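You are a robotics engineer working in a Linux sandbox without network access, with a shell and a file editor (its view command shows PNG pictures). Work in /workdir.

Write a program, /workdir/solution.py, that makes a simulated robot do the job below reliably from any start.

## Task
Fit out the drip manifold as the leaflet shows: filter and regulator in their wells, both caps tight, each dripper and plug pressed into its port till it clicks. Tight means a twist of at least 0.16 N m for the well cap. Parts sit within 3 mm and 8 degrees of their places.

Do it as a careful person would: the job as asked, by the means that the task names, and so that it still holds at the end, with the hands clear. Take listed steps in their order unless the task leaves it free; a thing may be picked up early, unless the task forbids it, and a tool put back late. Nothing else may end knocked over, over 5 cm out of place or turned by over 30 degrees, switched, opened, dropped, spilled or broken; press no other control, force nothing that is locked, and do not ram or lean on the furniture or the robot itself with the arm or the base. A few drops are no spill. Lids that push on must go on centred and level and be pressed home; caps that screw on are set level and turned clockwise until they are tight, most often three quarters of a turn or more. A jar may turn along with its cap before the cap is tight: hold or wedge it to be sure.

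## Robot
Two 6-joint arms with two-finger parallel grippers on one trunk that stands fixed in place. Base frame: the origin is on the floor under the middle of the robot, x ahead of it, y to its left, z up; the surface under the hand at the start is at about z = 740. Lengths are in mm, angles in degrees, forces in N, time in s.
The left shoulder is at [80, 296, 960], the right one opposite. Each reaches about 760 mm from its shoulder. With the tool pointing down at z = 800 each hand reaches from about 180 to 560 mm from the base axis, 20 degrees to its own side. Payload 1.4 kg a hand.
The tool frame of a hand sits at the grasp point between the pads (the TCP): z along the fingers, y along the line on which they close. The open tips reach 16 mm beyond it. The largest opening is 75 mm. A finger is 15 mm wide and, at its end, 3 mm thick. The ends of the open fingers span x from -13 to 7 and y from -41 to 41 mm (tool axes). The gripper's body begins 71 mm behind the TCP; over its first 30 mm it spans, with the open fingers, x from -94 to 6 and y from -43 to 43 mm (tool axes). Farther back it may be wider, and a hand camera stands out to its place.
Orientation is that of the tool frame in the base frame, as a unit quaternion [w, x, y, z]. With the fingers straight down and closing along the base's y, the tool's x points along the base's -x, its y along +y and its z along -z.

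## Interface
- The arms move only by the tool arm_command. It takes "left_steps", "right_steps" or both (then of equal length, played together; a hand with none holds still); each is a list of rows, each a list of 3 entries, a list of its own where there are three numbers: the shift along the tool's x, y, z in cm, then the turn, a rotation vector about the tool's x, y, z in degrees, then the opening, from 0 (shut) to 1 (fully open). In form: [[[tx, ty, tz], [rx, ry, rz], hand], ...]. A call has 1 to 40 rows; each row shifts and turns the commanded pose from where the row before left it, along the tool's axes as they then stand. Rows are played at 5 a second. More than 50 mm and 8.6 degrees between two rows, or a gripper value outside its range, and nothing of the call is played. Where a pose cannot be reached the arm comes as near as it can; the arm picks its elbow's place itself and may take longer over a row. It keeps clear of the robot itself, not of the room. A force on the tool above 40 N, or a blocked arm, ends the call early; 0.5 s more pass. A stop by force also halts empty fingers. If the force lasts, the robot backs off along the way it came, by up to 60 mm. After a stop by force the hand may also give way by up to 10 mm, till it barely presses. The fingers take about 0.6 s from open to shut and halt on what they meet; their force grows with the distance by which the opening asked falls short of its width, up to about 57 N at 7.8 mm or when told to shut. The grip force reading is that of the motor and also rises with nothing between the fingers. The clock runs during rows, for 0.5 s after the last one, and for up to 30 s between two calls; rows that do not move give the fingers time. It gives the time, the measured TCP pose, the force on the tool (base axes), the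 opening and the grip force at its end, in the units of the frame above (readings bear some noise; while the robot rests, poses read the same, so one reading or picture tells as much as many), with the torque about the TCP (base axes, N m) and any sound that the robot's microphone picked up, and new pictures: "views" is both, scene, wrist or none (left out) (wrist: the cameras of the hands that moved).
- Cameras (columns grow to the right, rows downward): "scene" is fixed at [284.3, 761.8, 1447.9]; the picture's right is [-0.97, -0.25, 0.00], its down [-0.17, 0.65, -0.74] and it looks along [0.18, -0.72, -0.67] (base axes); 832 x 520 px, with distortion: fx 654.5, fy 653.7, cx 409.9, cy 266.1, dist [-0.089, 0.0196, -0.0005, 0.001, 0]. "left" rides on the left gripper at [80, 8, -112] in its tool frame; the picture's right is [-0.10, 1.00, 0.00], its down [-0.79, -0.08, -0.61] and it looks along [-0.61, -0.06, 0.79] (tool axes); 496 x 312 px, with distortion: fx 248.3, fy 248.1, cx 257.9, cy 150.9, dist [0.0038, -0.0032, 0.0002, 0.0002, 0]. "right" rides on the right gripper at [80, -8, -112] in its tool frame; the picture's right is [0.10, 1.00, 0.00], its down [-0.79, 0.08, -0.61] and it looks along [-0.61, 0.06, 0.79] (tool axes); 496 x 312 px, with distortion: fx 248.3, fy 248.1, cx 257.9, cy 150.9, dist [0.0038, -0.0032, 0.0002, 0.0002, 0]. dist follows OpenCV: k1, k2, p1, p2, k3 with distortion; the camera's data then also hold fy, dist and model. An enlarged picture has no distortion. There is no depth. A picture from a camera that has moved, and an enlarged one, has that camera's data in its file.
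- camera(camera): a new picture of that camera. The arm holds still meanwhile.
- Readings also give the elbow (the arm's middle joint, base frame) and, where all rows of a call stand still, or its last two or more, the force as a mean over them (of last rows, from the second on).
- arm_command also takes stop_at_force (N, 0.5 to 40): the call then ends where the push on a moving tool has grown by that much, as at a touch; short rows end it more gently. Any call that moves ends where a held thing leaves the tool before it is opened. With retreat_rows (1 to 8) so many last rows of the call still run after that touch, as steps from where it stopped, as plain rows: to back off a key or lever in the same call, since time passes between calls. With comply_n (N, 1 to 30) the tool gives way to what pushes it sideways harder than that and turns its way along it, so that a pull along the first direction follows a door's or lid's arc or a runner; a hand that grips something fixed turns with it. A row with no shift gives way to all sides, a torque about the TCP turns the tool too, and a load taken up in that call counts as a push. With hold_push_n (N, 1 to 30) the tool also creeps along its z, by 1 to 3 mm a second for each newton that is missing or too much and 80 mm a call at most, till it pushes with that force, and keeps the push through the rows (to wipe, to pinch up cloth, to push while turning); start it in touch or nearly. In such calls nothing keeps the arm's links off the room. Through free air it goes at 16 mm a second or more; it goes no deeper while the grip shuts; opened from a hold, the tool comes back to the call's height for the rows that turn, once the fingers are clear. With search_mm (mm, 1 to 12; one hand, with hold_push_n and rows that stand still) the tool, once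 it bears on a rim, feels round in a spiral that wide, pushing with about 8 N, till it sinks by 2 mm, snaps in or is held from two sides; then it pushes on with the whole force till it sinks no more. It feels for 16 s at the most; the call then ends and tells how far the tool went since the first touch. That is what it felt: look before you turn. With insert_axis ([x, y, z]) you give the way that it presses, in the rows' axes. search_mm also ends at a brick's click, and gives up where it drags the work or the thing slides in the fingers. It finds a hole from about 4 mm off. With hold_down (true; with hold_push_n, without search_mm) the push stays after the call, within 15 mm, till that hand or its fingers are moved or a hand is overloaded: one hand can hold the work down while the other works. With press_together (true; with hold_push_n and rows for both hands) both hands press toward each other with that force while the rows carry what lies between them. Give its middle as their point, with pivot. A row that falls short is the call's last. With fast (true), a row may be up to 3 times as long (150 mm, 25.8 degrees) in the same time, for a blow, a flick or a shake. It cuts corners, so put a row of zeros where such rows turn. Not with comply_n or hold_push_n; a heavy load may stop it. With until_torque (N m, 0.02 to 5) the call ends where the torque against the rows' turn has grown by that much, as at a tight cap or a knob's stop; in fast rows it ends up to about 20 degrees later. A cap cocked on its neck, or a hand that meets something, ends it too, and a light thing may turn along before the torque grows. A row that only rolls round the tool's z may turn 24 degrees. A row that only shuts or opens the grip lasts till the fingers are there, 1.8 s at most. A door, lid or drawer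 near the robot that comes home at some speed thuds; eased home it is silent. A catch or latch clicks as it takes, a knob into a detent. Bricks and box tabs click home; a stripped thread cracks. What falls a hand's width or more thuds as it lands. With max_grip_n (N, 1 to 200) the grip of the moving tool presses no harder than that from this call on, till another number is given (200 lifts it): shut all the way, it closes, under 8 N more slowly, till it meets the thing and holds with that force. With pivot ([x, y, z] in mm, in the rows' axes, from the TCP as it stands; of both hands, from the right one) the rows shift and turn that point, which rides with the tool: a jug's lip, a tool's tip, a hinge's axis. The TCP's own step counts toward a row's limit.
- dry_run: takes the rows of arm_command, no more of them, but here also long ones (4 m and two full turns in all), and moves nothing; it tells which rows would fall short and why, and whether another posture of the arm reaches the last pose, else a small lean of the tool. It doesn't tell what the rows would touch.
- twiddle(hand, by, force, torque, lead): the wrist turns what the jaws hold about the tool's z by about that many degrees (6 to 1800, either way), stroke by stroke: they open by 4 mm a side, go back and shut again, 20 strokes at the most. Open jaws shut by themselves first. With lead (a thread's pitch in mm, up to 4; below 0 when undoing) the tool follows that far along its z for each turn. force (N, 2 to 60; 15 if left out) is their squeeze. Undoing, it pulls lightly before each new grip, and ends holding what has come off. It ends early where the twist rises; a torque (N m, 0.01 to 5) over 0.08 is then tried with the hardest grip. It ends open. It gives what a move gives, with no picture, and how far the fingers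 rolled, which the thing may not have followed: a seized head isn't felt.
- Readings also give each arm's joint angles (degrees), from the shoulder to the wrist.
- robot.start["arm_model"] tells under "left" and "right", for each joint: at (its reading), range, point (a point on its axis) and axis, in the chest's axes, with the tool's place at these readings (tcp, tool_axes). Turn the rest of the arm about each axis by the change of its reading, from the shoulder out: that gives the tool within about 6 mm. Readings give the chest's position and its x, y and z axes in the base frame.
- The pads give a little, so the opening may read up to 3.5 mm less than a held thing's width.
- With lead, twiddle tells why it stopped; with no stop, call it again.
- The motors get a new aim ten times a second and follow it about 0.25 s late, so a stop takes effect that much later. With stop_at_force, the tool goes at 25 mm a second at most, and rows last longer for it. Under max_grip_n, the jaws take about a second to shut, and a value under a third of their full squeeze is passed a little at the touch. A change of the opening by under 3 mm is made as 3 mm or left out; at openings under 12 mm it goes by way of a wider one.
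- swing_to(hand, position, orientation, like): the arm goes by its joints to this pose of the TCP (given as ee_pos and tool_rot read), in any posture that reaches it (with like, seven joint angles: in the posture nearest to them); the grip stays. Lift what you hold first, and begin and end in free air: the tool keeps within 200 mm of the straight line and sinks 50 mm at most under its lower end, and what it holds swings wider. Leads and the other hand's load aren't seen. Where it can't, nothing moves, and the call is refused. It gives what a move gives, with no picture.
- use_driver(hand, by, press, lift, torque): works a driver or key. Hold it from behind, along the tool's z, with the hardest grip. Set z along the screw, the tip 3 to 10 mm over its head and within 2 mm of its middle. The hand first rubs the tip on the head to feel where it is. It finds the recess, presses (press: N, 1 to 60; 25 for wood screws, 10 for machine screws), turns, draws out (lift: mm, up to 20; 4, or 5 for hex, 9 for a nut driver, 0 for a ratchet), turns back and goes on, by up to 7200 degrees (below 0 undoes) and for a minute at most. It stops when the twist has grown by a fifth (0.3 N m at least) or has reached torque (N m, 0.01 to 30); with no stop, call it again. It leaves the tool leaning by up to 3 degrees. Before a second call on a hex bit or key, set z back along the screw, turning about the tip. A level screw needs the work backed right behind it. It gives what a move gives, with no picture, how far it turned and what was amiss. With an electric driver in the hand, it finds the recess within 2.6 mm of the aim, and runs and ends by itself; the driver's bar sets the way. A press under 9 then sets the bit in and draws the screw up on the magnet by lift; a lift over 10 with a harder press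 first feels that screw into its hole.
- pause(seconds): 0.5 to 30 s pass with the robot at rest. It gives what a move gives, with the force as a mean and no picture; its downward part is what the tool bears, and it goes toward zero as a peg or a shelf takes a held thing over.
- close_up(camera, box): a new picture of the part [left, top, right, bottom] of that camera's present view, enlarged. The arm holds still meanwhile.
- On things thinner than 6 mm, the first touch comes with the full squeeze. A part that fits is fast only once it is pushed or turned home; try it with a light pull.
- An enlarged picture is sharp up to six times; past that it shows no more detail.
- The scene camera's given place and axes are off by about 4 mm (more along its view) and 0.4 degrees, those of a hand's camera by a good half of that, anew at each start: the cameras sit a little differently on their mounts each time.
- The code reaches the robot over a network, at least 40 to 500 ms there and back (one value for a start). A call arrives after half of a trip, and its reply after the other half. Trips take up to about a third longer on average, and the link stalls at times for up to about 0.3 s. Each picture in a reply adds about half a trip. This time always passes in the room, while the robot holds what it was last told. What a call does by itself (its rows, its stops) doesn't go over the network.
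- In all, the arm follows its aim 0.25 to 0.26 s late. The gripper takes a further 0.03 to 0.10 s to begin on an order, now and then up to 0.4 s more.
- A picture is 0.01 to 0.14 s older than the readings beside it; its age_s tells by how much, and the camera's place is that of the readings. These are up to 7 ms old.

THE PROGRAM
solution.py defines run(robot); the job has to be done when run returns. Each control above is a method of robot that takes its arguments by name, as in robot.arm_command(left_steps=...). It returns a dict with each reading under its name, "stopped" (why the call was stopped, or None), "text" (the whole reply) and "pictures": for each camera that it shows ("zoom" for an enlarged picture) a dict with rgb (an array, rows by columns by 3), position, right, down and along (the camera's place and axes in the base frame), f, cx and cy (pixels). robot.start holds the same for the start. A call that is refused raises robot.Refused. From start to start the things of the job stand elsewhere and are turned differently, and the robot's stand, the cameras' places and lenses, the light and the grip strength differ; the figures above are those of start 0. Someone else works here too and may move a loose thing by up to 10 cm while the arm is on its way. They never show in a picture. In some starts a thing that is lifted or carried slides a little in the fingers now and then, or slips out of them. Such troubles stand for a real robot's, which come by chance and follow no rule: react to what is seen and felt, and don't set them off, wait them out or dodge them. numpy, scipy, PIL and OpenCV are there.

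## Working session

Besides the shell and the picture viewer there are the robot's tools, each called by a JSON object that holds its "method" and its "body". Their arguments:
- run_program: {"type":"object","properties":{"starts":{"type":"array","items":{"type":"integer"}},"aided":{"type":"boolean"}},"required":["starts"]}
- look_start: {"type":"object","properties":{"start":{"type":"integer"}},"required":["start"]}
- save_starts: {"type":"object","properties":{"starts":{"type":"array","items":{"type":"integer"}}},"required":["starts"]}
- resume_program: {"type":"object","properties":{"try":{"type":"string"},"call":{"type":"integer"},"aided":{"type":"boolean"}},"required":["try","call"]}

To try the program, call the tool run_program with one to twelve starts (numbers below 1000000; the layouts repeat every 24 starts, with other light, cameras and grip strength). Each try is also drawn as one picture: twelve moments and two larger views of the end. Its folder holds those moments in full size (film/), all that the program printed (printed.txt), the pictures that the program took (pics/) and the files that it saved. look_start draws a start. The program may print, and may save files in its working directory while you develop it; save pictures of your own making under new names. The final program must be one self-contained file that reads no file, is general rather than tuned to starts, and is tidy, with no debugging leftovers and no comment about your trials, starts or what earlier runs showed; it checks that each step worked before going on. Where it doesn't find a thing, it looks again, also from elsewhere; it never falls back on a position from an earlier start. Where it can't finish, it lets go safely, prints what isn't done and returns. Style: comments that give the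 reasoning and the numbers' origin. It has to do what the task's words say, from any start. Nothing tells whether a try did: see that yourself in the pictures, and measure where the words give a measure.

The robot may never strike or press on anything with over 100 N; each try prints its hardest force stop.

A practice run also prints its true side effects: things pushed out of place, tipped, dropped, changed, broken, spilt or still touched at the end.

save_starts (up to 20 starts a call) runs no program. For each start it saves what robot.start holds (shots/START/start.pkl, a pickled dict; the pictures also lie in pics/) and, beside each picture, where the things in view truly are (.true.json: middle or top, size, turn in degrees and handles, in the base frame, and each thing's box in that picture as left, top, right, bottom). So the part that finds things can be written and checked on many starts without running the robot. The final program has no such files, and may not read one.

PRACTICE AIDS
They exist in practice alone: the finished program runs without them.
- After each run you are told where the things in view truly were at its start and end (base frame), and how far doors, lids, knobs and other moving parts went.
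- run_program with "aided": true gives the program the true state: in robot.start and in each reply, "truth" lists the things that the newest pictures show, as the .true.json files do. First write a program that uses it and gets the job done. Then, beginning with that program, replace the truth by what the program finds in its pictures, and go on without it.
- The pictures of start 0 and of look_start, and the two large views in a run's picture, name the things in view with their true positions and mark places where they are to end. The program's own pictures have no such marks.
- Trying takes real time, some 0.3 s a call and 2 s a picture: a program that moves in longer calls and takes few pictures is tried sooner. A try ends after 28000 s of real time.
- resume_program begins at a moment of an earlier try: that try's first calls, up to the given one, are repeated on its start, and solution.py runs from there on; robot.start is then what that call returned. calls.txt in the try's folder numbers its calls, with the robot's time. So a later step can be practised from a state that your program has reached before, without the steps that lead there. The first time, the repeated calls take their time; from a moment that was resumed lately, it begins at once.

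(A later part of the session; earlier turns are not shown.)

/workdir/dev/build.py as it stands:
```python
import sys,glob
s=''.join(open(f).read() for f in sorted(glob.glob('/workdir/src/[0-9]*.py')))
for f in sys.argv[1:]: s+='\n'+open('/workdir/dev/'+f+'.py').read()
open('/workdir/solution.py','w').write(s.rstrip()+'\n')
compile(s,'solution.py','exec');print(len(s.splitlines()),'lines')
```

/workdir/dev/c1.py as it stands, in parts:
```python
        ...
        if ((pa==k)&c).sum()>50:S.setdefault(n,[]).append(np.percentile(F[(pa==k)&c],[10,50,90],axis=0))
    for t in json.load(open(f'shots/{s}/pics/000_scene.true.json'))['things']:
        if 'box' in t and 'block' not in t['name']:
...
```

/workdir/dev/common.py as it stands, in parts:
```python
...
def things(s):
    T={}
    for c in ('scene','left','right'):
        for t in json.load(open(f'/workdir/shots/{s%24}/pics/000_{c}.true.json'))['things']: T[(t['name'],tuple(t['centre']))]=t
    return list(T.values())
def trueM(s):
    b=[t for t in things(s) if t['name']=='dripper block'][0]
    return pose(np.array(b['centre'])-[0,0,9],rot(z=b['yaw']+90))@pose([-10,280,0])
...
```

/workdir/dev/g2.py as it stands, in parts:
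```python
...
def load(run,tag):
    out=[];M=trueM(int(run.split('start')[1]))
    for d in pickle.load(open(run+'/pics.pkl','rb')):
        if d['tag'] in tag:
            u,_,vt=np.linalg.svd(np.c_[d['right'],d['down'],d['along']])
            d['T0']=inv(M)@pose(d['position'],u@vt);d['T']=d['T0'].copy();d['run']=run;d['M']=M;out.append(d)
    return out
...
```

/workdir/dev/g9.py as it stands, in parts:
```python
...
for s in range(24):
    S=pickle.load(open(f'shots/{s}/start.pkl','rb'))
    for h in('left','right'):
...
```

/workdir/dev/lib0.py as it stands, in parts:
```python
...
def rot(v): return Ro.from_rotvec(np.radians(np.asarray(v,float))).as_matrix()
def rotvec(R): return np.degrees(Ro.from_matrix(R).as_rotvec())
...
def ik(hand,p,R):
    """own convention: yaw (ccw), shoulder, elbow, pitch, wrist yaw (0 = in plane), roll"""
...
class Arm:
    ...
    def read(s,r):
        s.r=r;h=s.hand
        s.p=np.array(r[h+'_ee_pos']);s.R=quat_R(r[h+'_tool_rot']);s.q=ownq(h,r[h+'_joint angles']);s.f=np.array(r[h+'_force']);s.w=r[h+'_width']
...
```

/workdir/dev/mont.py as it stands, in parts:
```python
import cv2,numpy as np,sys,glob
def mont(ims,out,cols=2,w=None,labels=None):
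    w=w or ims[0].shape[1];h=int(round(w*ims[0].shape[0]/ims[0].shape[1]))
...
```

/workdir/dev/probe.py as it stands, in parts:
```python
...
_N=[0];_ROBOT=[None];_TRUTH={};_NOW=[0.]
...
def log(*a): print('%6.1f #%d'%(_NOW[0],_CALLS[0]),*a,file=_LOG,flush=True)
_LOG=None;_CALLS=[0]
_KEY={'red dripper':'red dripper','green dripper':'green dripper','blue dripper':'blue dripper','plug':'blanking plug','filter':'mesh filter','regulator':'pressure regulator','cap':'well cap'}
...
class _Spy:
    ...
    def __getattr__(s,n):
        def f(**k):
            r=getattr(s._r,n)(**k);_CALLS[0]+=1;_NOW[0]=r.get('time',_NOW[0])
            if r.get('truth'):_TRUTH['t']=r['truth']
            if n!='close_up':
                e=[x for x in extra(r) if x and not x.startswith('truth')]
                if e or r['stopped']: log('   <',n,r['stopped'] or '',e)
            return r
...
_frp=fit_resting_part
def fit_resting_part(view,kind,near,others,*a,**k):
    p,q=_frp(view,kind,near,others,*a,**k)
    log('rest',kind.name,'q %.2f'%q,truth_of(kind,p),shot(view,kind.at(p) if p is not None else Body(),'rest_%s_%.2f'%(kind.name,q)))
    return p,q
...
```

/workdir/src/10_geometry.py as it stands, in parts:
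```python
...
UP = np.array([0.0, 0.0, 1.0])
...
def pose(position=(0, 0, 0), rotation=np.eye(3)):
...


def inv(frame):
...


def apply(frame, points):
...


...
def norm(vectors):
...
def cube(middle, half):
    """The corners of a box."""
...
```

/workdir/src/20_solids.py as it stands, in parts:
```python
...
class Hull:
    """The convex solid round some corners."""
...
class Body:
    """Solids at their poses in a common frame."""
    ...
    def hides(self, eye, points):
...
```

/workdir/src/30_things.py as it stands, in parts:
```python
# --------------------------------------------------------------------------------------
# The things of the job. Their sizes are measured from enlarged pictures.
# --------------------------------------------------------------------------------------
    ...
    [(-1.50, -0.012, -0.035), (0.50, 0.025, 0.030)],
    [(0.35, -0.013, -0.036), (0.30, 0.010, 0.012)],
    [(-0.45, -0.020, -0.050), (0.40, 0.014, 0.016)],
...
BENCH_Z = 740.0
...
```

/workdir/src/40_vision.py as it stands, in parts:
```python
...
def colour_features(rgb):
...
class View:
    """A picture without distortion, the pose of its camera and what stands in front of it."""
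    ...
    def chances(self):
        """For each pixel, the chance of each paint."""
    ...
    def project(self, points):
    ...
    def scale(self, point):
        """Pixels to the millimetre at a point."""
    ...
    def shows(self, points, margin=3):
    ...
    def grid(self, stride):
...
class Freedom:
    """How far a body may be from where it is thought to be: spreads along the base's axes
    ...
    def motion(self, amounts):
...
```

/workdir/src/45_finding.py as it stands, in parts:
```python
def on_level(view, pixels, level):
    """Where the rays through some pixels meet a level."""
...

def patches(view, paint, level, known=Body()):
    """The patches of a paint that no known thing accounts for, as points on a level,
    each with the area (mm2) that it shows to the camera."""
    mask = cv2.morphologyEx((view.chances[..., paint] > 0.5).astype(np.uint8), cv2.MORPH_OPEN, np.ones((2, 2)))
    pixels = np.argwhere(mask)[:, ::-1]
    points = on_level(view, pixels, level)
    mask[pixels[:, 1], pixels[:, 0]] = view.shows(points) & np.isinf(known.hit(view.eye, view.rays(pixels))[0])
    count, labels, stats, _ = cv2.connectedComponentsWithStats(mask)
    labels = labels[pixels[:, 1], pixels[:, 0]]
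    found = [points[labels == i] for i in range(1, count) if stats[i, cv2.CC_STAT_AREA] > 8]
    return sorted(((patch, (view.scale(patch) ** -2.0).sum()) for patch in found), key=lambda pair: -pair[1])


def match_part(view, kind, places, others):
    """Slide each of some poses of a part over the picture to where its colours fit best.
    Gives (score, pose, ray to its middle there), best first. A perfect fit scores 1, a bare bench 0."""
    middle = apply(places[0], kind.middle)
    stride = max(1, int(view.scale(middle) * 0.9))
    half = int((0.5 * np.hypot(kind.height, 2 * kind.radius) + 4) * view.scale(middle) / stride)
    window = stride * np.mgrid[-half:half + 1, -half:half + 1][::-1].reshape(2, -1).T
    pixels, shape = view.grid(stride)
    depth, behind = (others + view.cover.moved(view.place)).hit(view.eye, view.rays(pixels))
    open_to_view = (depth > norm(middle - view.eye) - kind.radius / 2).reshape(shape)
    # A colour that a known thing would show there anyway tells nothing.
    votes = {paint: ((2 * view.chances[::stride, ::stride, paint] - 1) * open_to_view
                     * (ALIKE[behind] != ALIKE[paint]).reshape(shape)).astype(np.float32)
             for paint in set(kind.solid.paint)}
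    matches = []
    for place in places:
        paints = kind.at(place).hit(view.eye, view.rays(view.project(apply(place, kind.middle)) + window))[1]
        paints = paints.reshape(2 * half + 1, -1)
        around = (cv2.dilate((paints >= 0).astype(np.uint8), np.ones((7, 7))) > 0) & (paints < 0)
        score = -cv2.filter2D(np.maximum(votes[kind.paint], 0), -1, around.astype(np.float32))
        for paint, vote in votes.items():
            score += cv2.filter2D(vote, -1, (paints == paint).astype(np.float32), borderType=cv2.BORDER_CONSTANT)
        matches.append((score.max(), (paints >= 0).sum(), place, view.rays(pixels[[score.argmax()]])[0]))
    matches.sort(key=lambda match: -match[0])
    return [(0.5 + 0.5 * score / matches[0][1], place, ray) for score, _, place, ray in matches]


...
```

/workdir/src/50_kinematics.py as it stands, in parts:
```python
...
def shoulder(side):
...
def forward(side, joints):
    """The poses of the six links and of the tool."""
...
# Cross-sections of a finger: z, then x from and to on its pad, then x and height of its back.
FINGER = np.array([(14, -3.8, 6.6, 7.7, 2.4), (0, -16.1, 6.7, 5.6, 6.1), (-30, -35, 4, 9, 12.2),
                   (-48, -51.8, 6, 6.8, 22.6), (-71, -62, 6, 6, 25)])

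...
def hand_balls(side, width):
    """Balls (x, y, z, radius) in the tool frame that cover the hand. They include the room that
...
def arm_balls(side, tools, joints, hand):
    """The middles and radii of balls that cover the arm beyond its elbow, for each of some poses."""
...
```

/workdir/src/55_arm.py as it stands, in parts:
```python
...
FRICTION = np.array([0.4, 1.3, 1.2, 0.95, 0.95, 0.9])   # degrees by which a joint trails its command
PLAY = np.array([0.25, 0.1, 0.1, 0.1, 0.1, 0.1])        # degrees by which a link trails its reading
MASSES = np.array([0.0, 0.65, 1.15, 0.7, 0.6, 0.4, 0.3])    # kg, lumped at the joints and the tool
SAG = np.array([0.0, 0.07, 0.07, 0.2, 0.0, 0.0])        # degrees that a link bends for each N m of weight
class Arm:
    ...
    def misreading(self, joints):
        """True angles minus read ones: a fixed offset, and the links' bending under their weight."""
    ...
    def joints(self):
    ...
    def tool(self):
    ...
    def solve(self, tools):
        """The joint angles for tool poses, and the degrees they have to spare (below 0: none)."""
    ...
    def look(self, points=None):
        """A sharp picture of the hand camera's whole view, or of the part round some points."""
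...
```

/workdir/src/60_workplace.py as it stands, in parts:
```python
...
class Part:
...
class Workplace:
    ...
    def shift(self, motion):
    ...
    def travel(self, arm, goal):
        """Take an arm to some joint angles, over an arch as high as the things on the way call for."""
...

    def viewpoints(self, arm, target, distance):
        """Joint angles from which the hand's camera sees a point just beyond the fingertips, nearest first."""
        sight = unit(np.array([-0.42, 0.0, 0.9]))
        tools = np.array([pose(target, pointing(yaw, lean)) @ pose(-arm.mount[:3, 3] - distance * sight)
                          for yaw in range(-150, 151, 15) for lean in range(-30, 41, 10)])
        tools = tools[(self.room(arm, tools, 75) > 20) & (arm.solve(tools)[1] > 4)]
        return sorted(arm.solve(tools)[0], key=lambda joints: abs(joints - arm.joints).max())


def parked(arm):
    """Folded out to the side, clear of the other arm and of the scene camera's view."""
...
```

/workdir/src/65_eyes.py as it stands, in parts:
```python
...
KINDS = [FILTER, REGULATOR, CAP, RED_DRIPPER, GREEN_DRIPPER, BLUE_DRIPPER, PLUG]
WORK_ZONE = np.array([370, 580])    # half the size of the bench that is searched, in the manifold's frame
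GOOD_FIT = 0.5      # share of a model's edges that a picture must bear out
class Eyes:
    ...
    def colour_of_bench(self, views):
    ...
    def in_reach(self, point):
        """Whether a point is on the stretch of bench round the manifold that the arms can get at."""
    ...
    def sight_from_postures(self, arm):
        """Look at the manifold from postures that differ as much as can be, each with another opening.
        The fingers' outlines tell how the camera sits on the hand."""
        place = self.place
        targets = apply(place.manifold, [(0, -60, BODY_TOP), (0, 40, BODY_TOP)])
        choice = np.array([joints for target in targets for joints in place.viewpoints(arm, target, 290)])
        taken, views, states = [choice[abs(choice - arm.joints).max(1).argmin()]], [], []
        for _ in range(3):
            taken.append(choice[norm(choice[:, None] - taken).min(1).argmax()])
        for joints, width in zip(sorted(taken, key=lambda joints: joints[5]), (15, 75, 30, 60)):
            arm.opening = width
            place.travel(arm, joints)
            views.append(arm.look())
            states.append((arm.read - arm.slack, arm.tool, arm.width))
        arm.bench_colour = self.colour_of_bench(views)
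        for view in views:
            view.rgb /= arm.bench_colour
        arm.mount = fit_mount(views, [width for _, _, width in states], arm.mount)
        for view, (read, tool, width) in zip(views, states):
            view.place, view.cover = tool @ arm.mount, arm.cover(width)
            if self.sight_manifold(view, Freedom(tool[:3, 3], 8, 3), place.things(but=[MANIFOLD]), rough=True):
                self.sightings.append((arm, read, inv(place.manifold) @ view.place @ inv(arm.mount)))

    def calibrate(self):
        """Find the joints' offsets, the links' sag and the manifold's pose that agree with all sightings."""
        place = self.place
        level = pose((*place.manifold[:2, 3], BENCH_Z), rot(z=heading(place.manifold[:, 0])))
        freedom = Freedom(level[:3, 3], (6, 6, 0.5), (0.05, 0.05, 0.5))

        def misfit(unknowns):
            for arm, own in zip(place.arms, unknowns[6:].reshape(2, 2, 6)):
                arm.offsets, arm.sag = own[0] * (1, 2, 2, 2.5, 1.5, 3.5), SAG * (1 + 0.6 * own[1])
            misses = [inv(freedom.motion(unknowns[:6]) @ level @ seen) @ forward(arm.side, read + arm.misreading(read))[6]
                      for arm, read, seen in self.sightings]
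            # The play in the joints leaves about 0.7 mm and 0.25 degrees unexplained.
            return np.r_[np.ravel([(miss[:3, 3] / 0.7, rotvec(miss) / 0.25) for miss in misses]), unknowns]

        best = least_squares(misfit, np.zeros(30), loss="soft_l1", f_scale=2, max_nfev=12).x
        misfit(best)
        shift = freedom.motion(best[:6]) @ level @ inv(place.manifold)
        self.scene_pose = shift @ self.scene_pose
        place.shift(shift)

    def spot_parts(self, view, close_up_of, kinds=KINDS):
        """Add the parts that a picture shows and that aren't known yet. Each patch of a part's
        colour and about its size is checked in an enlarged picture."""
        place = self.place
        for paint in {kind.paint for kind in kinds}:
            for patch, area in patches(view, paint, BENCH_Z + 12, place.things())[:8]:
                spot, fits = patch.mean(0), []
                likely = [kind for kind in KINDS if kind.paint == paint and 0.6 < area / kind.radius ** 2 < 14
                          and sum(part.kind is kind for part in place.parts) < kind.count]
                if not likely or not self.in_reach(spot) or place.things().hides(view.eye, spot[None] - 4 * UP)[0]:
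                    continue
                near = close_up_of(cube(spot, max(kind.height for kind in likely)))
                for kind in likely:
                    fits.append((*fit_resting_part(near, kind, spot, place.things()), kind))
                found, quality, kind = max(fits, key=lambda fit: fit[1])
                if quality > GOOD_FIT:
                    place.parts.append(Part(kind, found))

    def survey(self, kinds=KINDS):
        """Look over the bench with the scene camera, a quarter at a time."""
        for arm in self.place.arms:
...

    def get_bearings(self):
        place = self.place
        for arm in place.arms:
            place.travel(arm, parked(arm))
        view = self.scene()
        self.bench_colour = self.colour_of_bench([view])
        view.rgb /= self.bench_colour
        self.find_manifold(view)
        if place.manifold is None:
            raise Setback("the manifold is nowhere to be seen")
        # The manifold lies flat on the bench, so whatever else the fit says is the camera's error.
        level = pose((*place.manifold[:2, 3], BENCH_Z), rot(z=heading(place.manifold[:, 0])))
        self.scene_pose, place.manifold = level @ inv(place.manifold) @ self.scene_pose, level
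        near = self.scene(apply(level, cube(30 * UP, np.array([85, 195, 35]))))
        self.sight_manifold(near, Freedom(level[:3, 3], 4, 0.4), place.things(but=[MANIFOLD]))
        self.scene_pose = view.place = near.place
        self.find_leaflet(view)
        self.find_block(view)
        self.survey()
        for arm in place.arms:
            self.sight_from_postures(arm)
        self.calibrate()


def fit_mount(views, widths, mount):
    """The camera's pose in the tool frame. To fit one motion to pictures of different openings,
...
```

View /workdir/v/a.jpg

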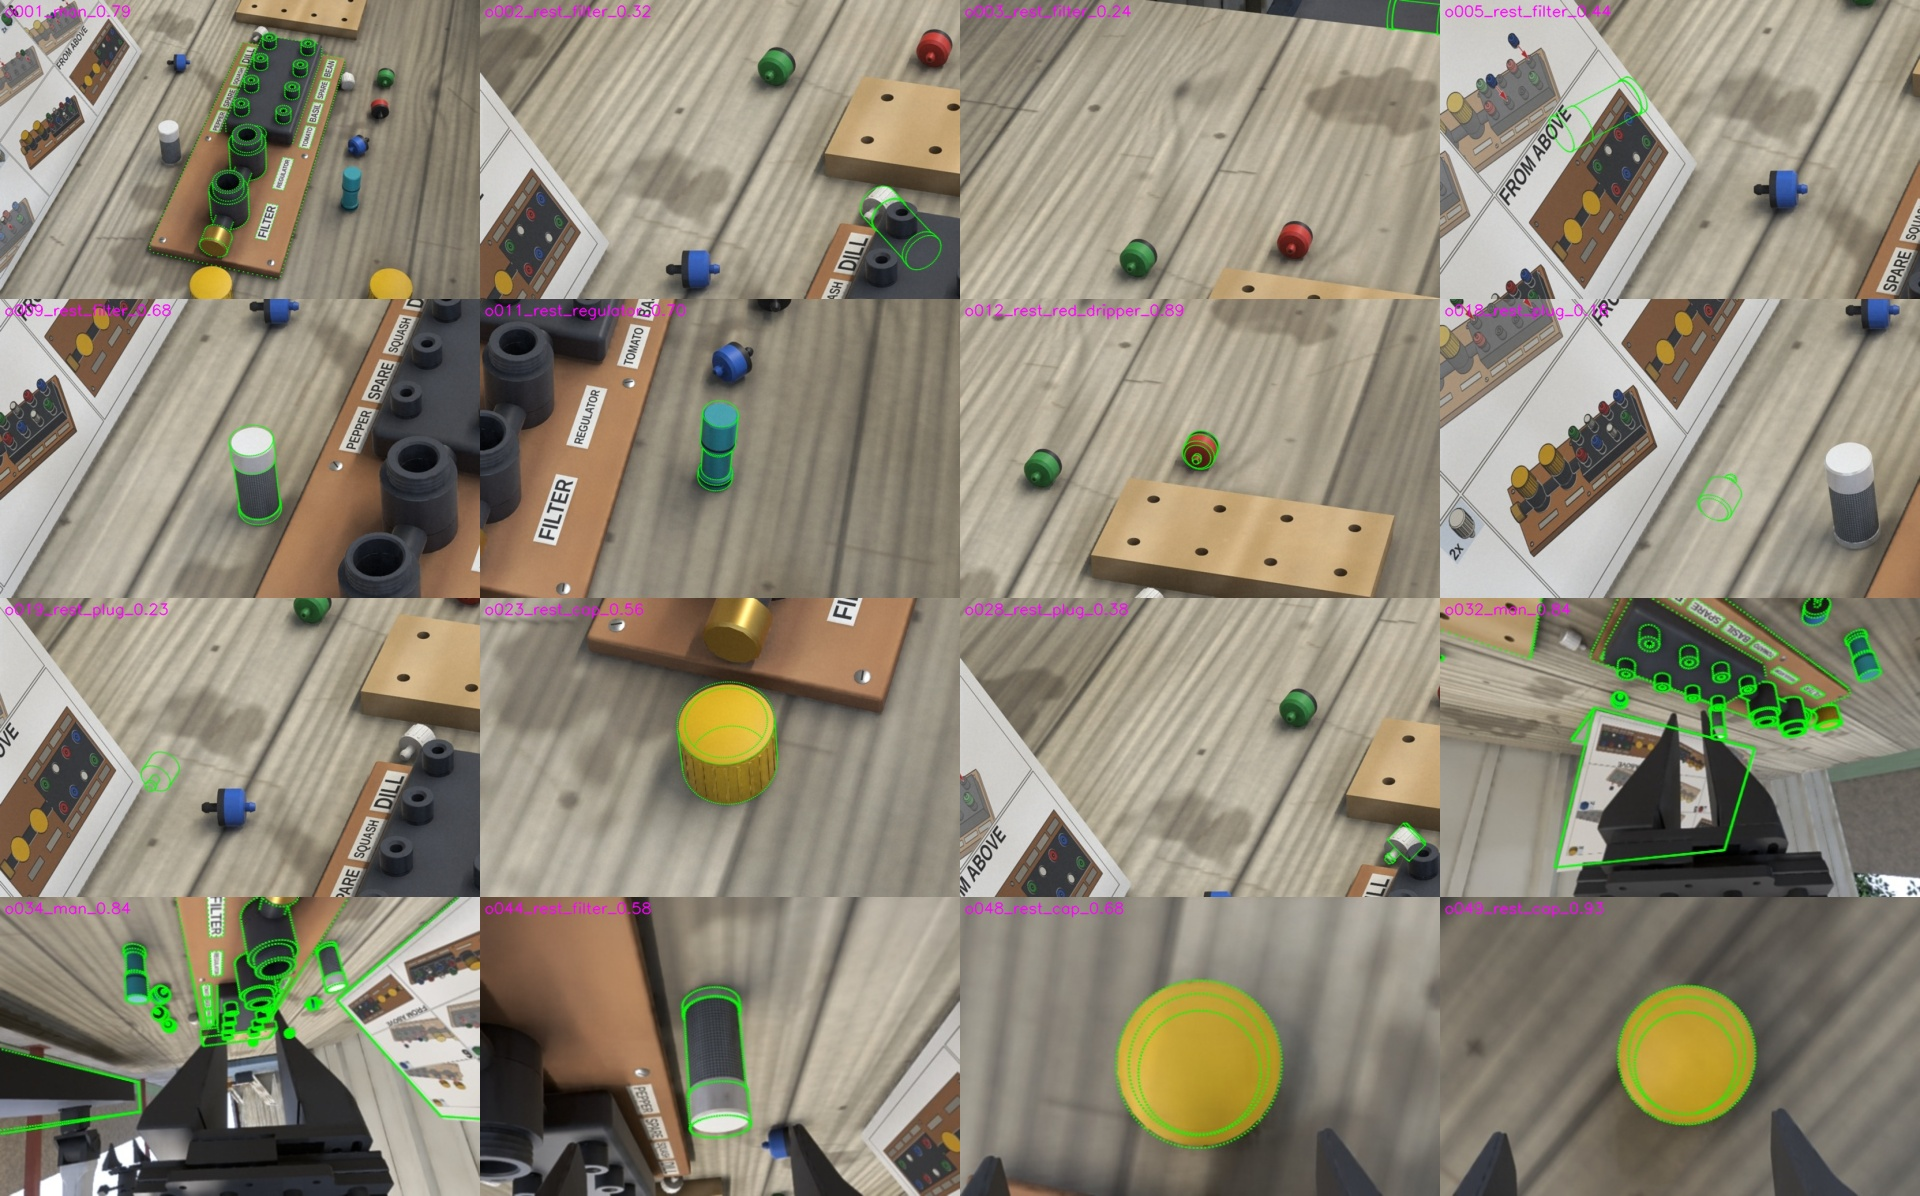

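```bash
cd /workdir && export OMP_NUM_THREADS=1 OPENBLAS_NUM_THREADS=1; rm -f v/a.jpg; cat > /tmp/t.py <<'E'
import sys;sys.path.insert(0,'dev')
from common import *
ims=[]
for s in range(24):
    class R: start=pickle.load(open(f'shots/{s}/start.pkl','rb'))
    W=Workplace(R);E=Eyes(W);d=R.start['pictures']['scene'];W.manifold=trueM(s)
    E.bench_colour=E.colour_of_bench([View(d,E.scene_pose,np.ones(3))]);v=View(d,E.scene_pose,E.bench_colour)
    F=colour_features(v.rgb);px=v.grid(2)[0];X=on_level(v,px,740);L=apply(inv(W.manifold),X)
    m=(L[:,0]>-280)&(L[:,0]<170)&(abs(L[:,1])<550);px=px[m];X=X[m];m=~W.things().hides(v.eye,X)
    for a in W.arms:
        c,r=arm_balls(a.side,a.tool[None],a.joints[None],hand_balls(a.side,75))
        for cc,rr in zip(c[0],r):m&=norm(px-v.project(cc))>(rr+12)*v.scale(cc)
    B=F[px[m,1],px[m,0]];im=np.full((240,300,3),255,np.uint8)
    def put(f,col):
        u=np.clip((f[:,0]+.7)*200,0,299).astype(int);w=np.clip((.04-f[:,2]-f[:,1])*1800,0,239).astype(int);im[w,u]=col
    put(B,(90,90,90))
    for t in json.load(open(f'shots/{s}/pics/000_scene.true.json'))['things']:
        if t['name'][:3] in('bla','mes') and 'box' in t:
            l,tp,r,b=t['box'];u=(l+r)//2;w=(tp+b)//2 if t['name'][0]=='b' else tp+(r-l)//2
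            put(F[w-2:w+3,u-2:u+3].reshape(-1,3),(0,0,255) if t['name'][0]=='b' else (255,0,0))
    im=cv2.erode(im,np.ones((2,2)));im[72]=0;im[:,140]=0;im[72+54]=(0,200,0);im[:,-1]=0;im[-1]=0
    ims.append(im)
mont(ims,'v/a.jpg',6,300,list(range(24)))
E
python /tmp/t.py
```

```text
(no output)
```

View /workdir/v/a.jpg

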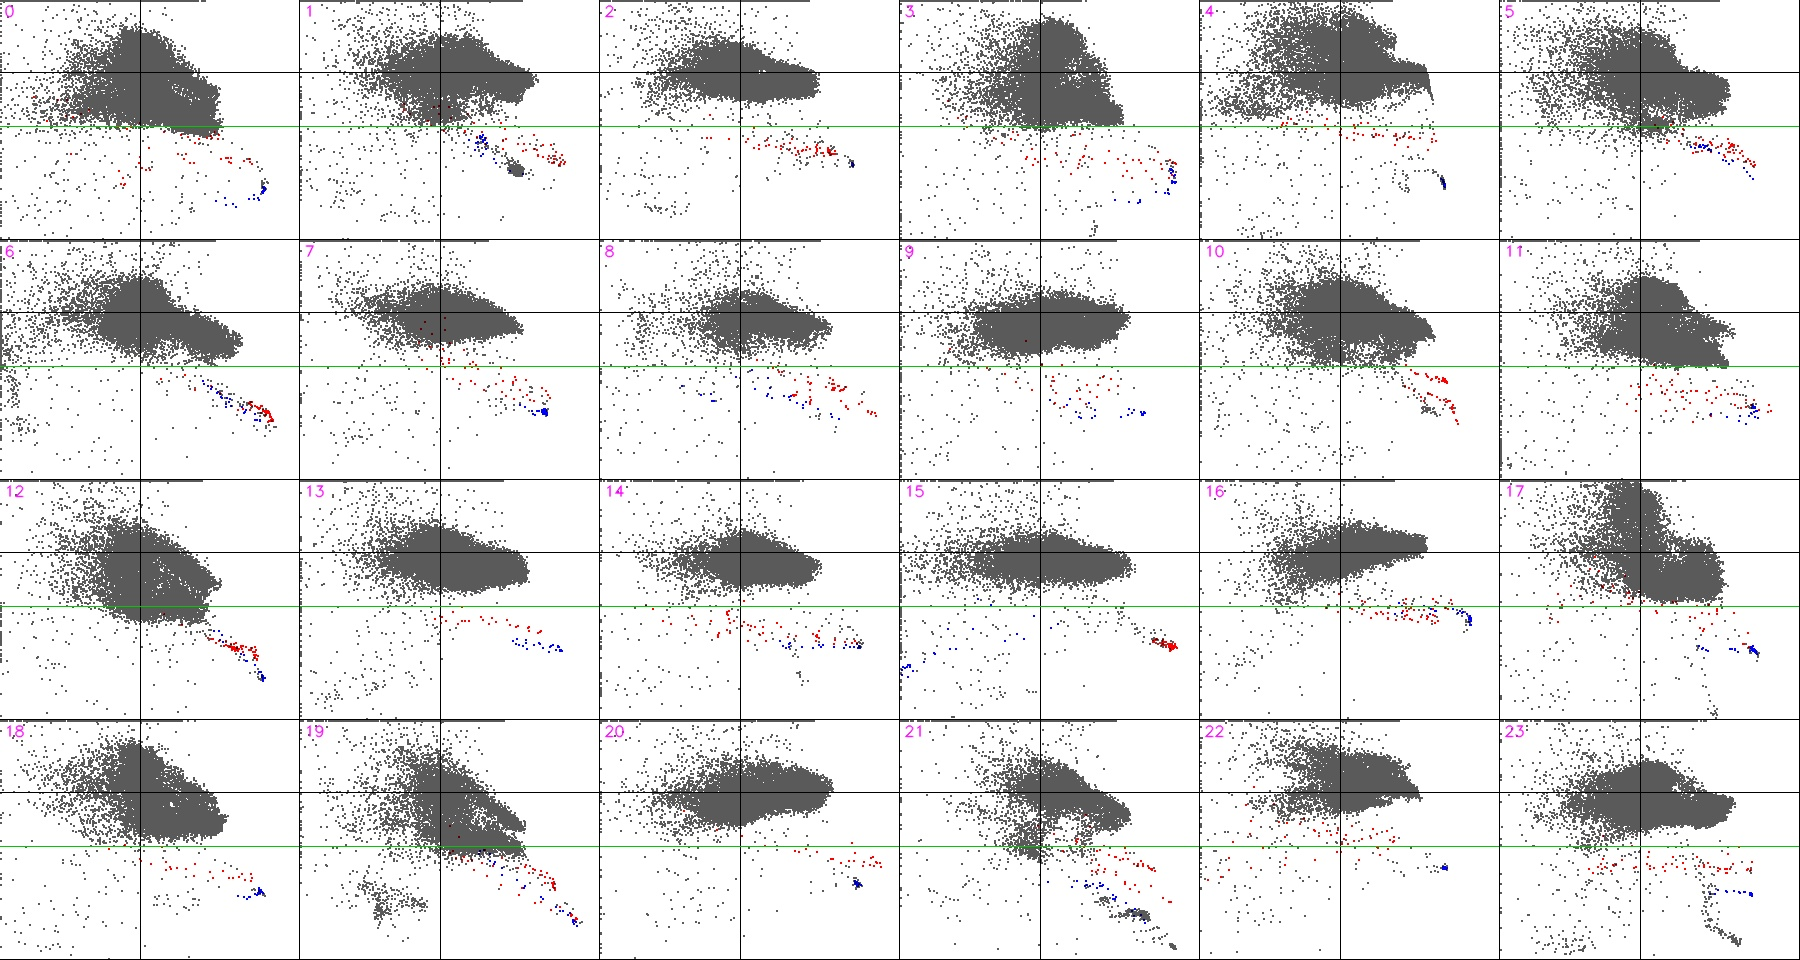

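```bash
cd /workdir && export OMP_NUM_THREADS=1 OPENBLAS_NUM_THREADS=1; cat > /tmp/t.py <<'E'
import sys;sys.path.insert(0,'dev')
from common import *
import lib0
W=pickle.load(open('v/wman.pkl','rb'));print(W[0].keys())
for s in (0,5,12):
  P_=pickle.load(open(f'runs/006_start{s}/pics.pkl','rb'))
  class R: start=pickle.load(open(f'shots/{s}/start.pkl','rb'))
  for h in ('left','right'):
    D=[d for d in W if d['s']==s and d['cam']==h and d['tag']=='man'];a=Arm(R,h)
    Cs=[inv(forward(h,d['q'])[6])@d['C'] for d in D];m0=pose(np.mean([c[:3,3] for c in Cs],0),Rotation.from_matrix([c[:3,:3] for c in Cs]).mean().as_matrix())
    for d in D: d['dq']=np.clip((lib0.ik(h,d['cp'],d['cR'])-d['q'])/[.25,.8,.6,.6,.6,.6],-1,1)
    def res(x,raw=False):
        a.offsets=x[:6];a.sag=x[12:18];r=[]
        for d in D:
            q=d['q']+a.misreading(d['q'])+x[18:24]*d['dq']
            e=inv(inv(d['m'])@d['C']@inv(pose(x[6:9],rot(*x[9:12]))@m0))@forward(h,q)[6]
            r.append(np.r_[e[:3,3]/.7,rotvec(e)/.2])
        if raw:return np.array(r)*[.7,.7,.7,.2,.2,.2]
        return np.r_[np.ravel(r),x[:6]/3,x[6:9]/4,x[9:12]/.3,x[12:]/.3]
    x=least_squares(res,np.zeros(24)).x
    Pv=[d for d in P_ if d['cam']==h and d['tag']=='man'][:6]
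    b=np.median(np.vstack([d['rgb'][:120].reshape(-1,3) for d in Pv]),0)
    m=fit_mount([View(d,m0,b) for d in Pv],[d['w'] for d in Pv],m0)
    print(s,h,len(D),res(x,True).std(0),'kin',x[6:9],x[9:12],'fing',m[:3,3]-m0[:3,3],'diff',m[:3,3]-m0[:3,3]-x[6:9],'\n    sag',x[12:18],'play',x[18:],x[:6],m0[:3,3],rotvec(m0))
E
python /tmp/t.py; df -h /workdir | tail -1; du -sh runs/010_start0
```

```text
dict_keys(['position', 'right', 'down', 'along', 'f', 'cx', 'cy', 'age_s', 'rgb', 'cam', 'tag', 'p', 'R', 'q', 'w', 'cp', 'cR', 'truth', 'm', 'qual', 's', 'M', 'tool', 'C', 'ref'])
0 left 22 [0.67 0.62 0.73 0.21 0.17 0.09] kin [-1.6  -0.08 -0.56] [-0.42 -0.24  0.04] fing [0.2  0.24 0.47] diff [1.79 0.32 1.03] 
    sag [ 0.    0.11  0.04 -0.    0.02 -0.  ] play [-0.16 -0.16 -0.21 -0.17 -0.15 -0.04] [-0.65 -1.75  1.42 -2.31  0.24  4.14] [  80.27    7.84 -112.76] [-28.38 -31.41  91.75]
0 right 22 [0.36 0.63 0.32 0.12 0.1  0.06] kin [-1.31 -1.23 -1.28] [-0.12 -0.15  0.01] fing [ 0.07 -1.46 -0.98] diff [ 1.38 -0.23  0.3 ] 
    sag [-0.    0.02  0.03  0.09 -0.07 -0.02] play [-0.18 -0.06 -0.01 -0.01 -0.11 -0.04] [ 0.45 -0.04 -0.14 -0.29 -1.03  0.04] [  79.55   -8.69 -111.76] [-30.54 -27.63  81.14]
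5 left 22 [1.08 0.94 0.76 0.17 0.22 0.08] kin [-1.15 -0.53 -4.9 ] [-0.02  0.01  0.05] fing [ 2.24 -1.55 -5.4 ] diff [ 3.39 -1.02 -0.5 ] 
    sag [-0.   -0.06  0.59  0.27 -0.37 -0.  ] play [-0.13 -0.08  0.04 -0.04 -0.01 -0.02] [ 0.91  2.51 -4.98  2.73 -1.06  4.43] [  80.31    7.88 -112.74] [-28.37 -31.45  91.73]
5 right 22 [0.56 0.71 0.49 0.18 0.18 0.13] kin [ 2.54  1.46 -5.54] [-0.17 -0.35  0.01] fing [ 2.69  1.6  -4.39] diff [0.15 0.14 1.16] 
    sag [0.   0.12 0.01 0.17 0.4  0.02] play [-0.17 -0.14 -0.14 -0.11 -0.07 -0.05] [ 0.24 -2.01  1.59 -2.03 -0.18  1.5 ] [  79.69   -8.8  -111.77] [-30.43 -27.72  81.13]
12 left 22 [0.56 0.37 0.48 0.12 0.12 0.09] kin [-0.7  -1.31 -2.47] [-0.17  0.24  0.02] fing [ 0.67 -1.37 -2.25] diff [ 1.37 -0.06  0.22] 
    sag [-0.    0.07  0.09  0.2  -0.2   0.01] play [-0.19 -0.07 -0.04 -0.05 -0.12 -0.14] [-0.32 -0.87  0.35 -1.07  0.57  1.53] [  80.41    7.85 -112.69] [-28.43 -31.39  91.83]
12 right 22 [0.49 0.52 0.46 0.09 0.12 0.13] kin [ 1.93  3.9  -5.09] [ 0.36 -0.09 -0.01] fing [-0.08  2.63 -1.07] diff [-2.01 -1.27  4.02] 
    sag [ 0.    0.05 -0.03  0.12  0.06 -0.01] play [-0.17 -0.06 -0.04 -0.06 -0.13 -0.08] [ 0.7  -0.48  0.41 -0.71 -1.39  0.36] [  79.69   -8.78 -111.7 ] [-30.54 -27.78  81.16]
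/dev/vda        252G  1.9G   80G   3% /
39M	runs/010_start0
```

```bash
cd /workdir && cat > dev/ed.py <<'E'
def sub(f,old,new,n=1):
    import glob
    f=glob.glob(f'/workdir/src/{f}*.py')[0] if f[0].isdigit() else '/workdir/dev/'+f+'.py'
    s=open(f).read();assert s.count(old)>=1,('missing',f,old[:60]);assert n==0 or s.count(old)==n,('count',s.count(old),old[:60])
    open(f,'w').write(s.replace(old,new))
def between(f,a,b,new):
    import glob
    f=glob.glob(f'/workdir/src/{f}*.py')[0] if f[0].isdigit() else '/workdir/dev/'+f+'.py'
    s=open(f).read();i=s.index(a);j=s.index(b,i+1) if b else len(s)
    open(f,'w').write(s[:i]+new+s[j:])
E
cd dev && python - <<'E'
from ed import *
sub('50','''FINGER = np.array([(14, -3.8, 6.6, 7.7, 2.4), (0, -16.1, 6.7, 5.6, 6.1), (-30, -35, 4, 9, 12.2),
                   (-48, -51.8, 6, 6.8, 22.6), (-71, -62, 6, 6, 25)])''','''FINGER = np.array([(14, -4.6, 5.9, 7.0, 2.4), (0, -16.8, 6, 4.9, 6.1), (-30, -35.7, 3.3, 8.3, 12.2),
                   (-48, -52.5, 5.3, 6.1, 22.6), (-71, -62, 6, 6, 25)])''')
sub('55','PLAY = np.array([0.25, 0.1, 0.1, 0.1, 0.1, 0.1])    ','PLAY = np.array([0.2, 0.1, 0.1, 0.1, 0.1, 0.1])     ')
sub('30','[(0.35, -0.013, -0.036), (0.30, 0.010, 0.012)]','[(0.25, -0.010, -0.032), (0.35, 0.010, 0.011)]')
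sub('45','def patches(','''def even_out(view, known):
    """Lamps of different colour, glare and shadows tint the bench as much as white plastic differs
    from it. So divide the picture by the colour that the bare bench has within 70 mm."""
    pixels = view.grid(view.size[0] // 60)[0]
    points, colours = on_level(view, pixels, BENCH_Z), view.rgb[pixels[:, 1], pixels[:, 0]]
    bare = (abs(colour_features(colours)) < (0.7, 0.025, 0.04)).all(1) & view.shows(points) & ~known.hides(view.eye, points)
    nodes = (np.mgrid[:5, :8][::-1].reshape(2, -1).T + 0.5) * view.size / (8, 5)
    around = [colours[bare & (norm(points - node) < 70)] for node in on_level(view, nodes, BENCH_Z)]
    tint = [np.median(np.vstack([each, np.ones((8, 3))]), axis=0) for each in around]
    view.rgb /= cv2.resize(np.float32(tint).reshape(5, 8, 3), tuple(view.size))
    return view


def patches(''')
between('65','    def calibrate','    def get_bearings','''    def calibrate(self):
        """Find the joints' offsets, the links' sag, what is left of the cameras' errors
        and the manifold's pose, so that all sightings agree."""
        place = self.place
        manifold, mount = Freedom(place.manifold[:3, 3], (8, 8, 0.5), (0.05, 0.05, 0.5)), Freedom(np.zeros(3), 0.6, 0.3)

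        def misfit(unknowns):
            misses = []
            for arm, (offsets, sag, camera) in zip(place.arms, unknowns[6:].reshape(2, 3, 6)):
                arm.offsets, arm.sag = offsets * (1, 2, 2, 2.5, 1.5, 3.5), SAG * (1 + 0.6 * sag)
                misses += [inv(manifold.motion(unknowns[:6]) @ seen) @ forward(arm.side, read + arm.misreading(read))[6]
                           @ mount.motion(camera) for by, read, seen in self.sightings if by is arm]
            # The play in the joints leaves about 0.6 mm and 0.2 degrees unexplained.
            return np.r_[np.ravel([(miss[:3, 3] / 0.6, rotvec(miss) / 0.2) for miss in misses]), unknowns]

        best = least_squares(misfit, np.zeros(42), ftol=1e-3).x
        best = least_squares(misfit, best, loss="soft_l1", f_scale=2, ftol=1e-3).x
        misfit(best)
        for arm, (_, _, camera) in zip(place.arms, best[6:].reshape(2, 3, 6)):
            arm.mount = mount.motion(camera) @ arm.mount
        self.scene_pose = manifold.motion(best[:6]) @ self.scene_pose
        place.shift(manifold.motion(best[:6]))

    def missing(self):
        return [kind for kind in KINDS if sum(part.kind is kind for part in self.place.parts) < kind.count]

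    def spot_parts(self, look, points=None):
        """Add the missing parts that a camera sees. Each patch of a part's colour and about its size
        is checked in an enlarged picture. Gives the spots that stay in doubt."""
        place, doubts = self.place, []
        view = even_out(look(points), place.things())
        for paint in {kind.paint for kind in self.missing()}:
            for patch, area in patches(view, paint, BENCH_Z + 12, place.things()):
                spot = patch.mean(0)
                likely = [kind for kind in self.missing() if kind.paint == paint and 0.5 < area / kind.radius ** 2 < 14]
                if not likely or not self.in_reach(spot) or place.things().hides(view.eye, spot[None])[0]:
                    continue
                near = even_out(look(cube(spot, max(kind.height for kind in likely))), place.things())
                found, quality, kind = max(((*fit_resting_part(near, kind, spot, place.things()), kind) for kind in likely),
                                           key=lambda fit: fit[1])
                if quality > GOOD_FIT:
                    place.parts.append(Part(kind, found))
                else:
                    doubts.append(spot)
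        return doubts

    def survey(self):
        """Look over the bench with the scene camera, a quarter at a time."""
        doubts = []
        for arm in self.place.arms:
            self.place.travel(arm, parked(arm))
        for corner in cube(0, np.r_[WORK_ZONE, 0])[::2]:
            if self.missing():
                quarter = cube(0.45 * corner + 25 * UP, 0.55 * abs(corner) + 25 * UP)
                doubts += self.spot_parts(self.scene, apply(self.place.manifold, quarter))
        return doubts

    def face(self, target, distance, arms=None):
        """Bring a hand's camera to look down on a point. Gives the arm, or None if none can."""
        for arm in sorted(arms or self.place.arms, key=lambda arm: norm(target - shoulder(arm.side))):
            for joints in self.place.viewpoints(arm, target, distance, steep=True)[:1]:
                arm.opening = 75
                self.place.travel(arm, joints)
                return arm

    def sweep(self, doubts):
        """Seek what is still missing with the hands' cameras: first where it may have been seen, then all over."""
        spots = [(x, y, 10) for y in (-200, 0, 200, -400, 400) for x in (0, 170, -200)]
        for spot in doubts[:4] + list(apply(self.place.manifold, spots)):
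            arm = self.missing() and self.face(spot, 300)
            if arm:
                self.spot_parts(arm.look)

''')
sub('65','''        self.survey()
        for arm in place.arms:
            self.sight_from_postures(arm)
        self.calibrate()
''','''        doubts = self.survey()
        for arm in place.arms[::-1]:
            self.sight_from_postures(arm)
        self.calibrate()
        self.sweep(doubts)
''')
sub('65','inv(place.manifold) @ view.place @ inv(arm.mount)','view.place @ inv(arm.mount)')
sub('65','for _ in range(3):\n            taken','for _ in range(5):\n            taken')
sub('65','(15, 75, 30, 60)','(15, 75, 30, 60, 15, 75)')
sub('60','def viewpoints(self, arm, target, distance):','def viewpoints(self, arm, target, distance, steep=False):')
sub('60','''        return sorted(arm.solve(tools)[0], key=lambda joints: abs(joints - arm.joints).max())''','''        joints = arm.solve(tools)[0]
        slant = np.degrees(np.arccos(-tools[:, 2, :3] @ sight))
        return list(joints[np.argsort(abs(joints - arm.joints).max(1) + 5 * steep * slant)])''')
sub('45','''    mask = cv2.morphologyEx((view.chances[..., paint] > 0.5).astype(np.uint8), cv2.MORPH_OPEN, np.ones((2, 2)))
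''','''    mask = (view.chances[..., paint] > 0.5).astype(np.uint8)
''')
sub('45','''cv2.connectedComponentsWithStats(mask)''','''cv2.connectedComponentsWithStats(cv2.morphologyEx(mask, cv2.MORPH_OPEN, np.ones((4, 4))))''')
# restrict the template search to the neighbourhood
sub('45','def match_part(view, kind, places, others):','def match_part(view, kind, places, others, within):')
sub('45','''    matches = []
''','''    matches, too_far = [], (norm(pixels - view.project(middle)) > within * view.scale(middle)).reshape(shape)
''')
sub('45','''        matches.append((score.max()''','''        score[too_far] = -1e6
        matches.append((score.max()''')
sub('45','match_part(view, kind, places, others):\n        if','match_part(view, kind, places, others, 0.7 * kind.height):\n        if')
sub('probe',"            if r.get('truth')","            if n=='close_up':_PIC[0]+=1\n            if r.get('truth')")
sub('probe',"_LOG=None;","_PIC=[0];_LOG=None;")
sub('probe',"    p,q=_frp(","    keep('rest',view,kind=kind.name,near=near,others=others)\n    p,q=_frp(")
open('probe.py','a').write('''_vi=View.__init__
def _vinit(s,picture,place,bench,*a,**k):
    _vi(s,picture,place,bench,*a,**k);s._pic=_PIC[0];s._bench=bench
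View.__init__=_vinit
def keep(tag,v,**k):
    with open('views.pkl','ab') as f: pickle.dump(_plain(dict(k,tag=tag,n=_N[0]+1,pic=v._pic,bench=v._bench,place=v.place,cover=v.cover,f=v.f,cx=v.centre[0],cy=v.centre[1],truth=_TRUTH.get('t'))),f)
def _plain(x):
    if isinstance(x,dict): return {k:_plain(v) for k,v in x.items()}
    if isinstance(x,Body): return ('Body',[(type(s).__name__,dict(c=s.hull.points,p=s.paint) if isinstance(s,Hull) else s.__dict__,pl) for s,pl in x.pieces])
    if isinstance(x,Freedom): return ('Freedom',x.__dict__)
    return x
''')
open('common.py','a').write('''def _unplain(x):
    if isinstance(x,dict): return {k:_unplain(v) for k,v in x.items()}
    if isinstance(x,tuple) and isinstance(x[0],str) and x[0]=='Freedom':
        f=Freedom.__new__(Freedom);f.__dict__=x[1];return f
    if isinstance(x,tuple) and isinstance(x[0],str) and x[0]=='Body':
        B=Body()
        for n,d,pl in x[1]:
            if n=='Hull': s=Hull(d['c'],d['p'])
            else: s=globals()[n].__new__(globals()[n]);s.__dict__=d
            B.pieces.append((s,pl))
        return B
    return x
def kept(run,tag=None):
    f=open(f'{run}/views.pkl','rb')
    while True:
        try:d=pickle.load(f)
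        except EOFError:return
        if tag in(None,d['tag']): d['run']=run;yield _unplain(d)
def view_of(d):
    return View(dict(d,rgb=cv2.imread(d['run']+'/pics/%03d_zoom.png'%d['pic'])[:,:,::-1]),d['place'],d['bench'],d['cover'])
BYNAME={k.name:k for k in KINDS}
''')
E
cd .. && python dev/build.py x0 probe x3
```

```text
1304 lines
```

{"method": "run_program", "body": {"starts": [0,4,8,17], "aided": true}}

```text
start 0: the program ran to its end; ended at 315 s after 167 calls; force stops 0; side effects: none; picture: runs/011_start0/film.png
truly, at the start (base frame, mm): mesh filter middle [575.0, 145.0, 767.0], turned -97.0 degrees; pressure regulator middle [356.0, 163.0, 767.0], turned 32.0 degrees; well cap middle [468.0, 322.0, 756.0], turned -89.0 degrees; well cap middle [294.0, 281.0, 756.0], turned -178.0 degrees; red dripper middle [347.0, 9.0, 751.0], turned -76.0 degrees; blue dripper middle [361.0, 77.0, 751.0], turned 53.0 degrees; blanking plug middle [398.0, -41.0, 749.0], turned -164.0 degrees; green dripper middle [349.0, -55.0, 751.0], turned 92.0 degrees; green dripper middle [640.0, -232.0, 751.0], turned 83.0 degrees; blanking plug middle [534.0, -101.0, 749.0], turned 73.0 degrees; red dripper middle [543.0, -279.0, 751.0], turned 90.0 degrees; blue dripper middle [623.0, -17.0, 751.0], turned -165.0 degrees; dripper block middle [490.0, -180.0, 749.0], turned -90.0 degrees
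truly, at the end (base frame, mm): mesh filter middle [575.0, 145.0, 767.0], turned -97.0 degrees; pressure regulator middle [356.0, 163.0, 767.0], turned 32.0 degrees; well cap middle [468.0, 322.0, 756.0], turned -89.0 degrees; well cap middle [294.0, 281.0, 756.0], turned -178.0 degrees; red dripper middle [347.0, 9.0, 751.0], turned -76.0 degrees; blue dripper middle [361.0, 77.0, 751.0], turned 53.0 degrees; blanking plug middle [398.0, -41.0, 749.0], turned -164.0 degrees; green dripper middle [349.0, -55.0, 751.0], turned 92.0 degrees; green dripper middle [640.0, -232.0, 751.0], turned 83.0 degrees; blanking plug middle [534.0, -101.0, 749.0], turned 73.0 degrees; red dripper middle [543.0, -279.0, 751.0], turned 90.0 degrees; leaflet middle [778.0, 176.0, 873.0], turned -90.0 degrees

start 4: the program ran to its end; ended at 281 s after 133 calls; force stops 0; side effects: none; picture: runs/011_start4/film.png
truly, at the start (base frame, mm): mesh filter middle [522.0, -43.0, 767.0], turned 45.0 degrees; pressure regulator middle [648.0, -52.0, 767.0], turned -112.0 degrees; well cap middle [570.0, -386.0, 756.0], turned -83.0 degrees; well cap middle [409.0, -190.0, 756.0], turned -104.0 degrees; red dripper middle [320.0, -625.0, 751.0], turned -175.0 degrees; blue dripper middle [146.0, -519.0, 751.0], turned -122.0 degrees; blanking plug middle [313.0, -186.0, 749.0], turned -142.0 degrees; green dripper middle [212.0, -633.0, 751.0], turned 114.0 degrees; green dripper middle [232.0, -328.0, 751.0], turned -62.0 degrees; blanking plug middle [459.0, -467.0, 749.0], turned 137.0 degrees; red dripper middle [399.0, -587.0, 751.0], turned 110.0 degrees; blue dripper middle [328.0, -471.0, 751.0], turned 114.0 degrees; dripper block middle [255.0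, -509.0, 749.0], turned -135.0 degrees
truly, at the end (base frame, mm): mesh filter middle [522.0, -43.0, 767.0], turned 45.0 degrees; pressure regulator middle [648.0, -52.0, 767.0], turned -112.0 degrees; well cap middle [570.0, -386.0, 756.0], turned -83.0 degrees; well cap middle [409.0, -190.0, 756.0], turned -104.0 degrees; blue dripper middle [146.0, -519.0, 751.0], turned -122.0 degrees; blanking plug middle [313.0, -186.0, 749.0], turned -142.0 degrees; green dripper middle [232.0, -328.0, 751.0], turned -62.0 degrees; blanking plug middle [459.0, -467.0, 749.0], turned 137.0 degrees; red dripper middle [399.0, -587.0, 751.0], turned 110.0 degrees

start 8: the program crashed; ended at 12 s after 3 calls; force stops 0; side effects: none; picture: runs/011_start8/film.png
truly, at the start (base frame, mm): mesh filter middle [520.0, 206.0, 767.0], turned 95.0 degrees; pressure regulator middle [610.0, 78.0, 767.0], turned -91.0 degrees; well cap middle [607.0, -189.0, 756.0], turned 1.0 degrees; well cap middle [587.0, 162.0, 756.0], turned 27.0 degrees; red dripper middle [596.0, -482.0, 751.0], turned -162.0 degrees; blue dripper middle [352.0, -402.0, 751.0], turned 134.0 degrees; blanking plug middle [297.0, -265.0, 749.0], turned 161.0 degrees; green dripper middle [569.0, -95.0, 751.0], turned 159.0 degrees; green dripper middle [436.0, -485.0, 751.0], turned -100.0 degrees; blanking plug middle [492.0, -547.0, 749.0], turned 77.0 degrees; red dripper middle [377.0, -305.0, 751.0], turned -123.0 degrees; blue dripper middle [608.0, -361.0, 751.0], turned 164.0 degrees; dripper block middle [490.0, -380.0, 749.0], turned -90.0 degrees
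truly, at the end (base frame, mm): mesh filter middle [520.0, 206.0, 767.0], turned 95.0 degrees; pressure regulator middle [610.0, 78.0, 767.0], turned -91.0 degrees; well cap middle [607.0, -189.0, 756.0], turned 1.0 degrees; well cap middle [587.0, 162.0, 756.0], turned 27.0 degrees; red dripper middle [596.0, -482.0, 751.0], turned -162.0 degrees; blue dripper middle [352.0, -402.0, 751.0], turned 134.0 degrees; blanking plug middle [297.0, -265.0, 749.0], turned 161.0 degrees; green dripper middle [569.0, -95.0, 751.0], turned 159.0 degrees; green dripper middle [436.0, -485.0, 751.0], turned -100.0 degrees; blanking plug middle [492.0, -547.0, 749.0], turned 77.0 degrees; red dripper middle [377.0, -305.0, 751.0], turned -123.0 degrees; blue dripper middle [608.0, -361.0, 751.0], turned 164.0 degrees
Traceback (most recent call last):
  File "solution.py", line 1290, in run
    E.get_bearings()
    ~~~~~~~~~~~~~~^^
  File "solution.py", line 1183, in get_bearings
    raise Setback("the manifold is nowhere to be seen")
<run_path>.Setback: the manifold is nowhere to be seen

start 17: the program ran to its end; ended at 320 s after 149 calls; force stops 0; side effects: none; picture: runs/011_start17/film.png
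truly, at the start (base frame, mm): mesh filter middle [309.0, 148.0, 767.0], turned -45.0 degrees; pressure regulator middle [369.0, 228.0, 767.0], turned -50.0 degrees; well cap middle [483.0, 372.0, 756.0], turned -44.0 degrees; well cap middle [245.0, 225.0, 756.0], turned -93.0 degrees; red dripper middle [571.0, -105.0, 751.0], turned 94.0 degrees; blue dripper middle [345.0, 17.0, 751.0], turned 71.0 degrees; blanking plug middle [296.0, -20.0, 749.0], turned -100.0 degrees; green dripper middle [557.0, -143.0, 751.0], turned -95.0 degrees; green dripper middle [613.0, -271.0, 751.0], turned -42.0 degrees; blanking plug middle [659.0, -56.0, 749.0], turned 113.0 degrees; red dripper middle [346.0, -271.0, 751.0], turned -133.0 degrees; blue dripper middle [380.0, -90.0, 751.0], turned 153.0 degrees; dripper block middle [490.0, -230.0, 749.0], turned -90.0 degrees
truly, at the end (base frame, mm): mesh filter middle [309.0, 148.0, 767.0], turned -45.0 degrees; pressure regulator middle [369.0, 228.0, 767.0], turned -50.0 degrees; well cap middle [483.0, 372.0, 756.0], turned -44.0 degrees; well cap middle [245.0, 225.0, 756.0], turned -93.0 degrees; blue dripper middle [345.0, 17.0, 751.0], turned 71.0 degrees; blanking plug middle [296.0, -20.0, 749.0], turned -100.0 degrees; green dripper middle [557.0, -143.0, 751.0], turned -95.0 degrees; green dripper middle [613.0, -271.0, 751.0], turned -42.0 degrees; blanking plug middle [659.0, -56.0, 749.0], turned 113.0 degrees; blue dripper middle [380.0, -90.0, 751.0], turned 153.0 degrees
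```

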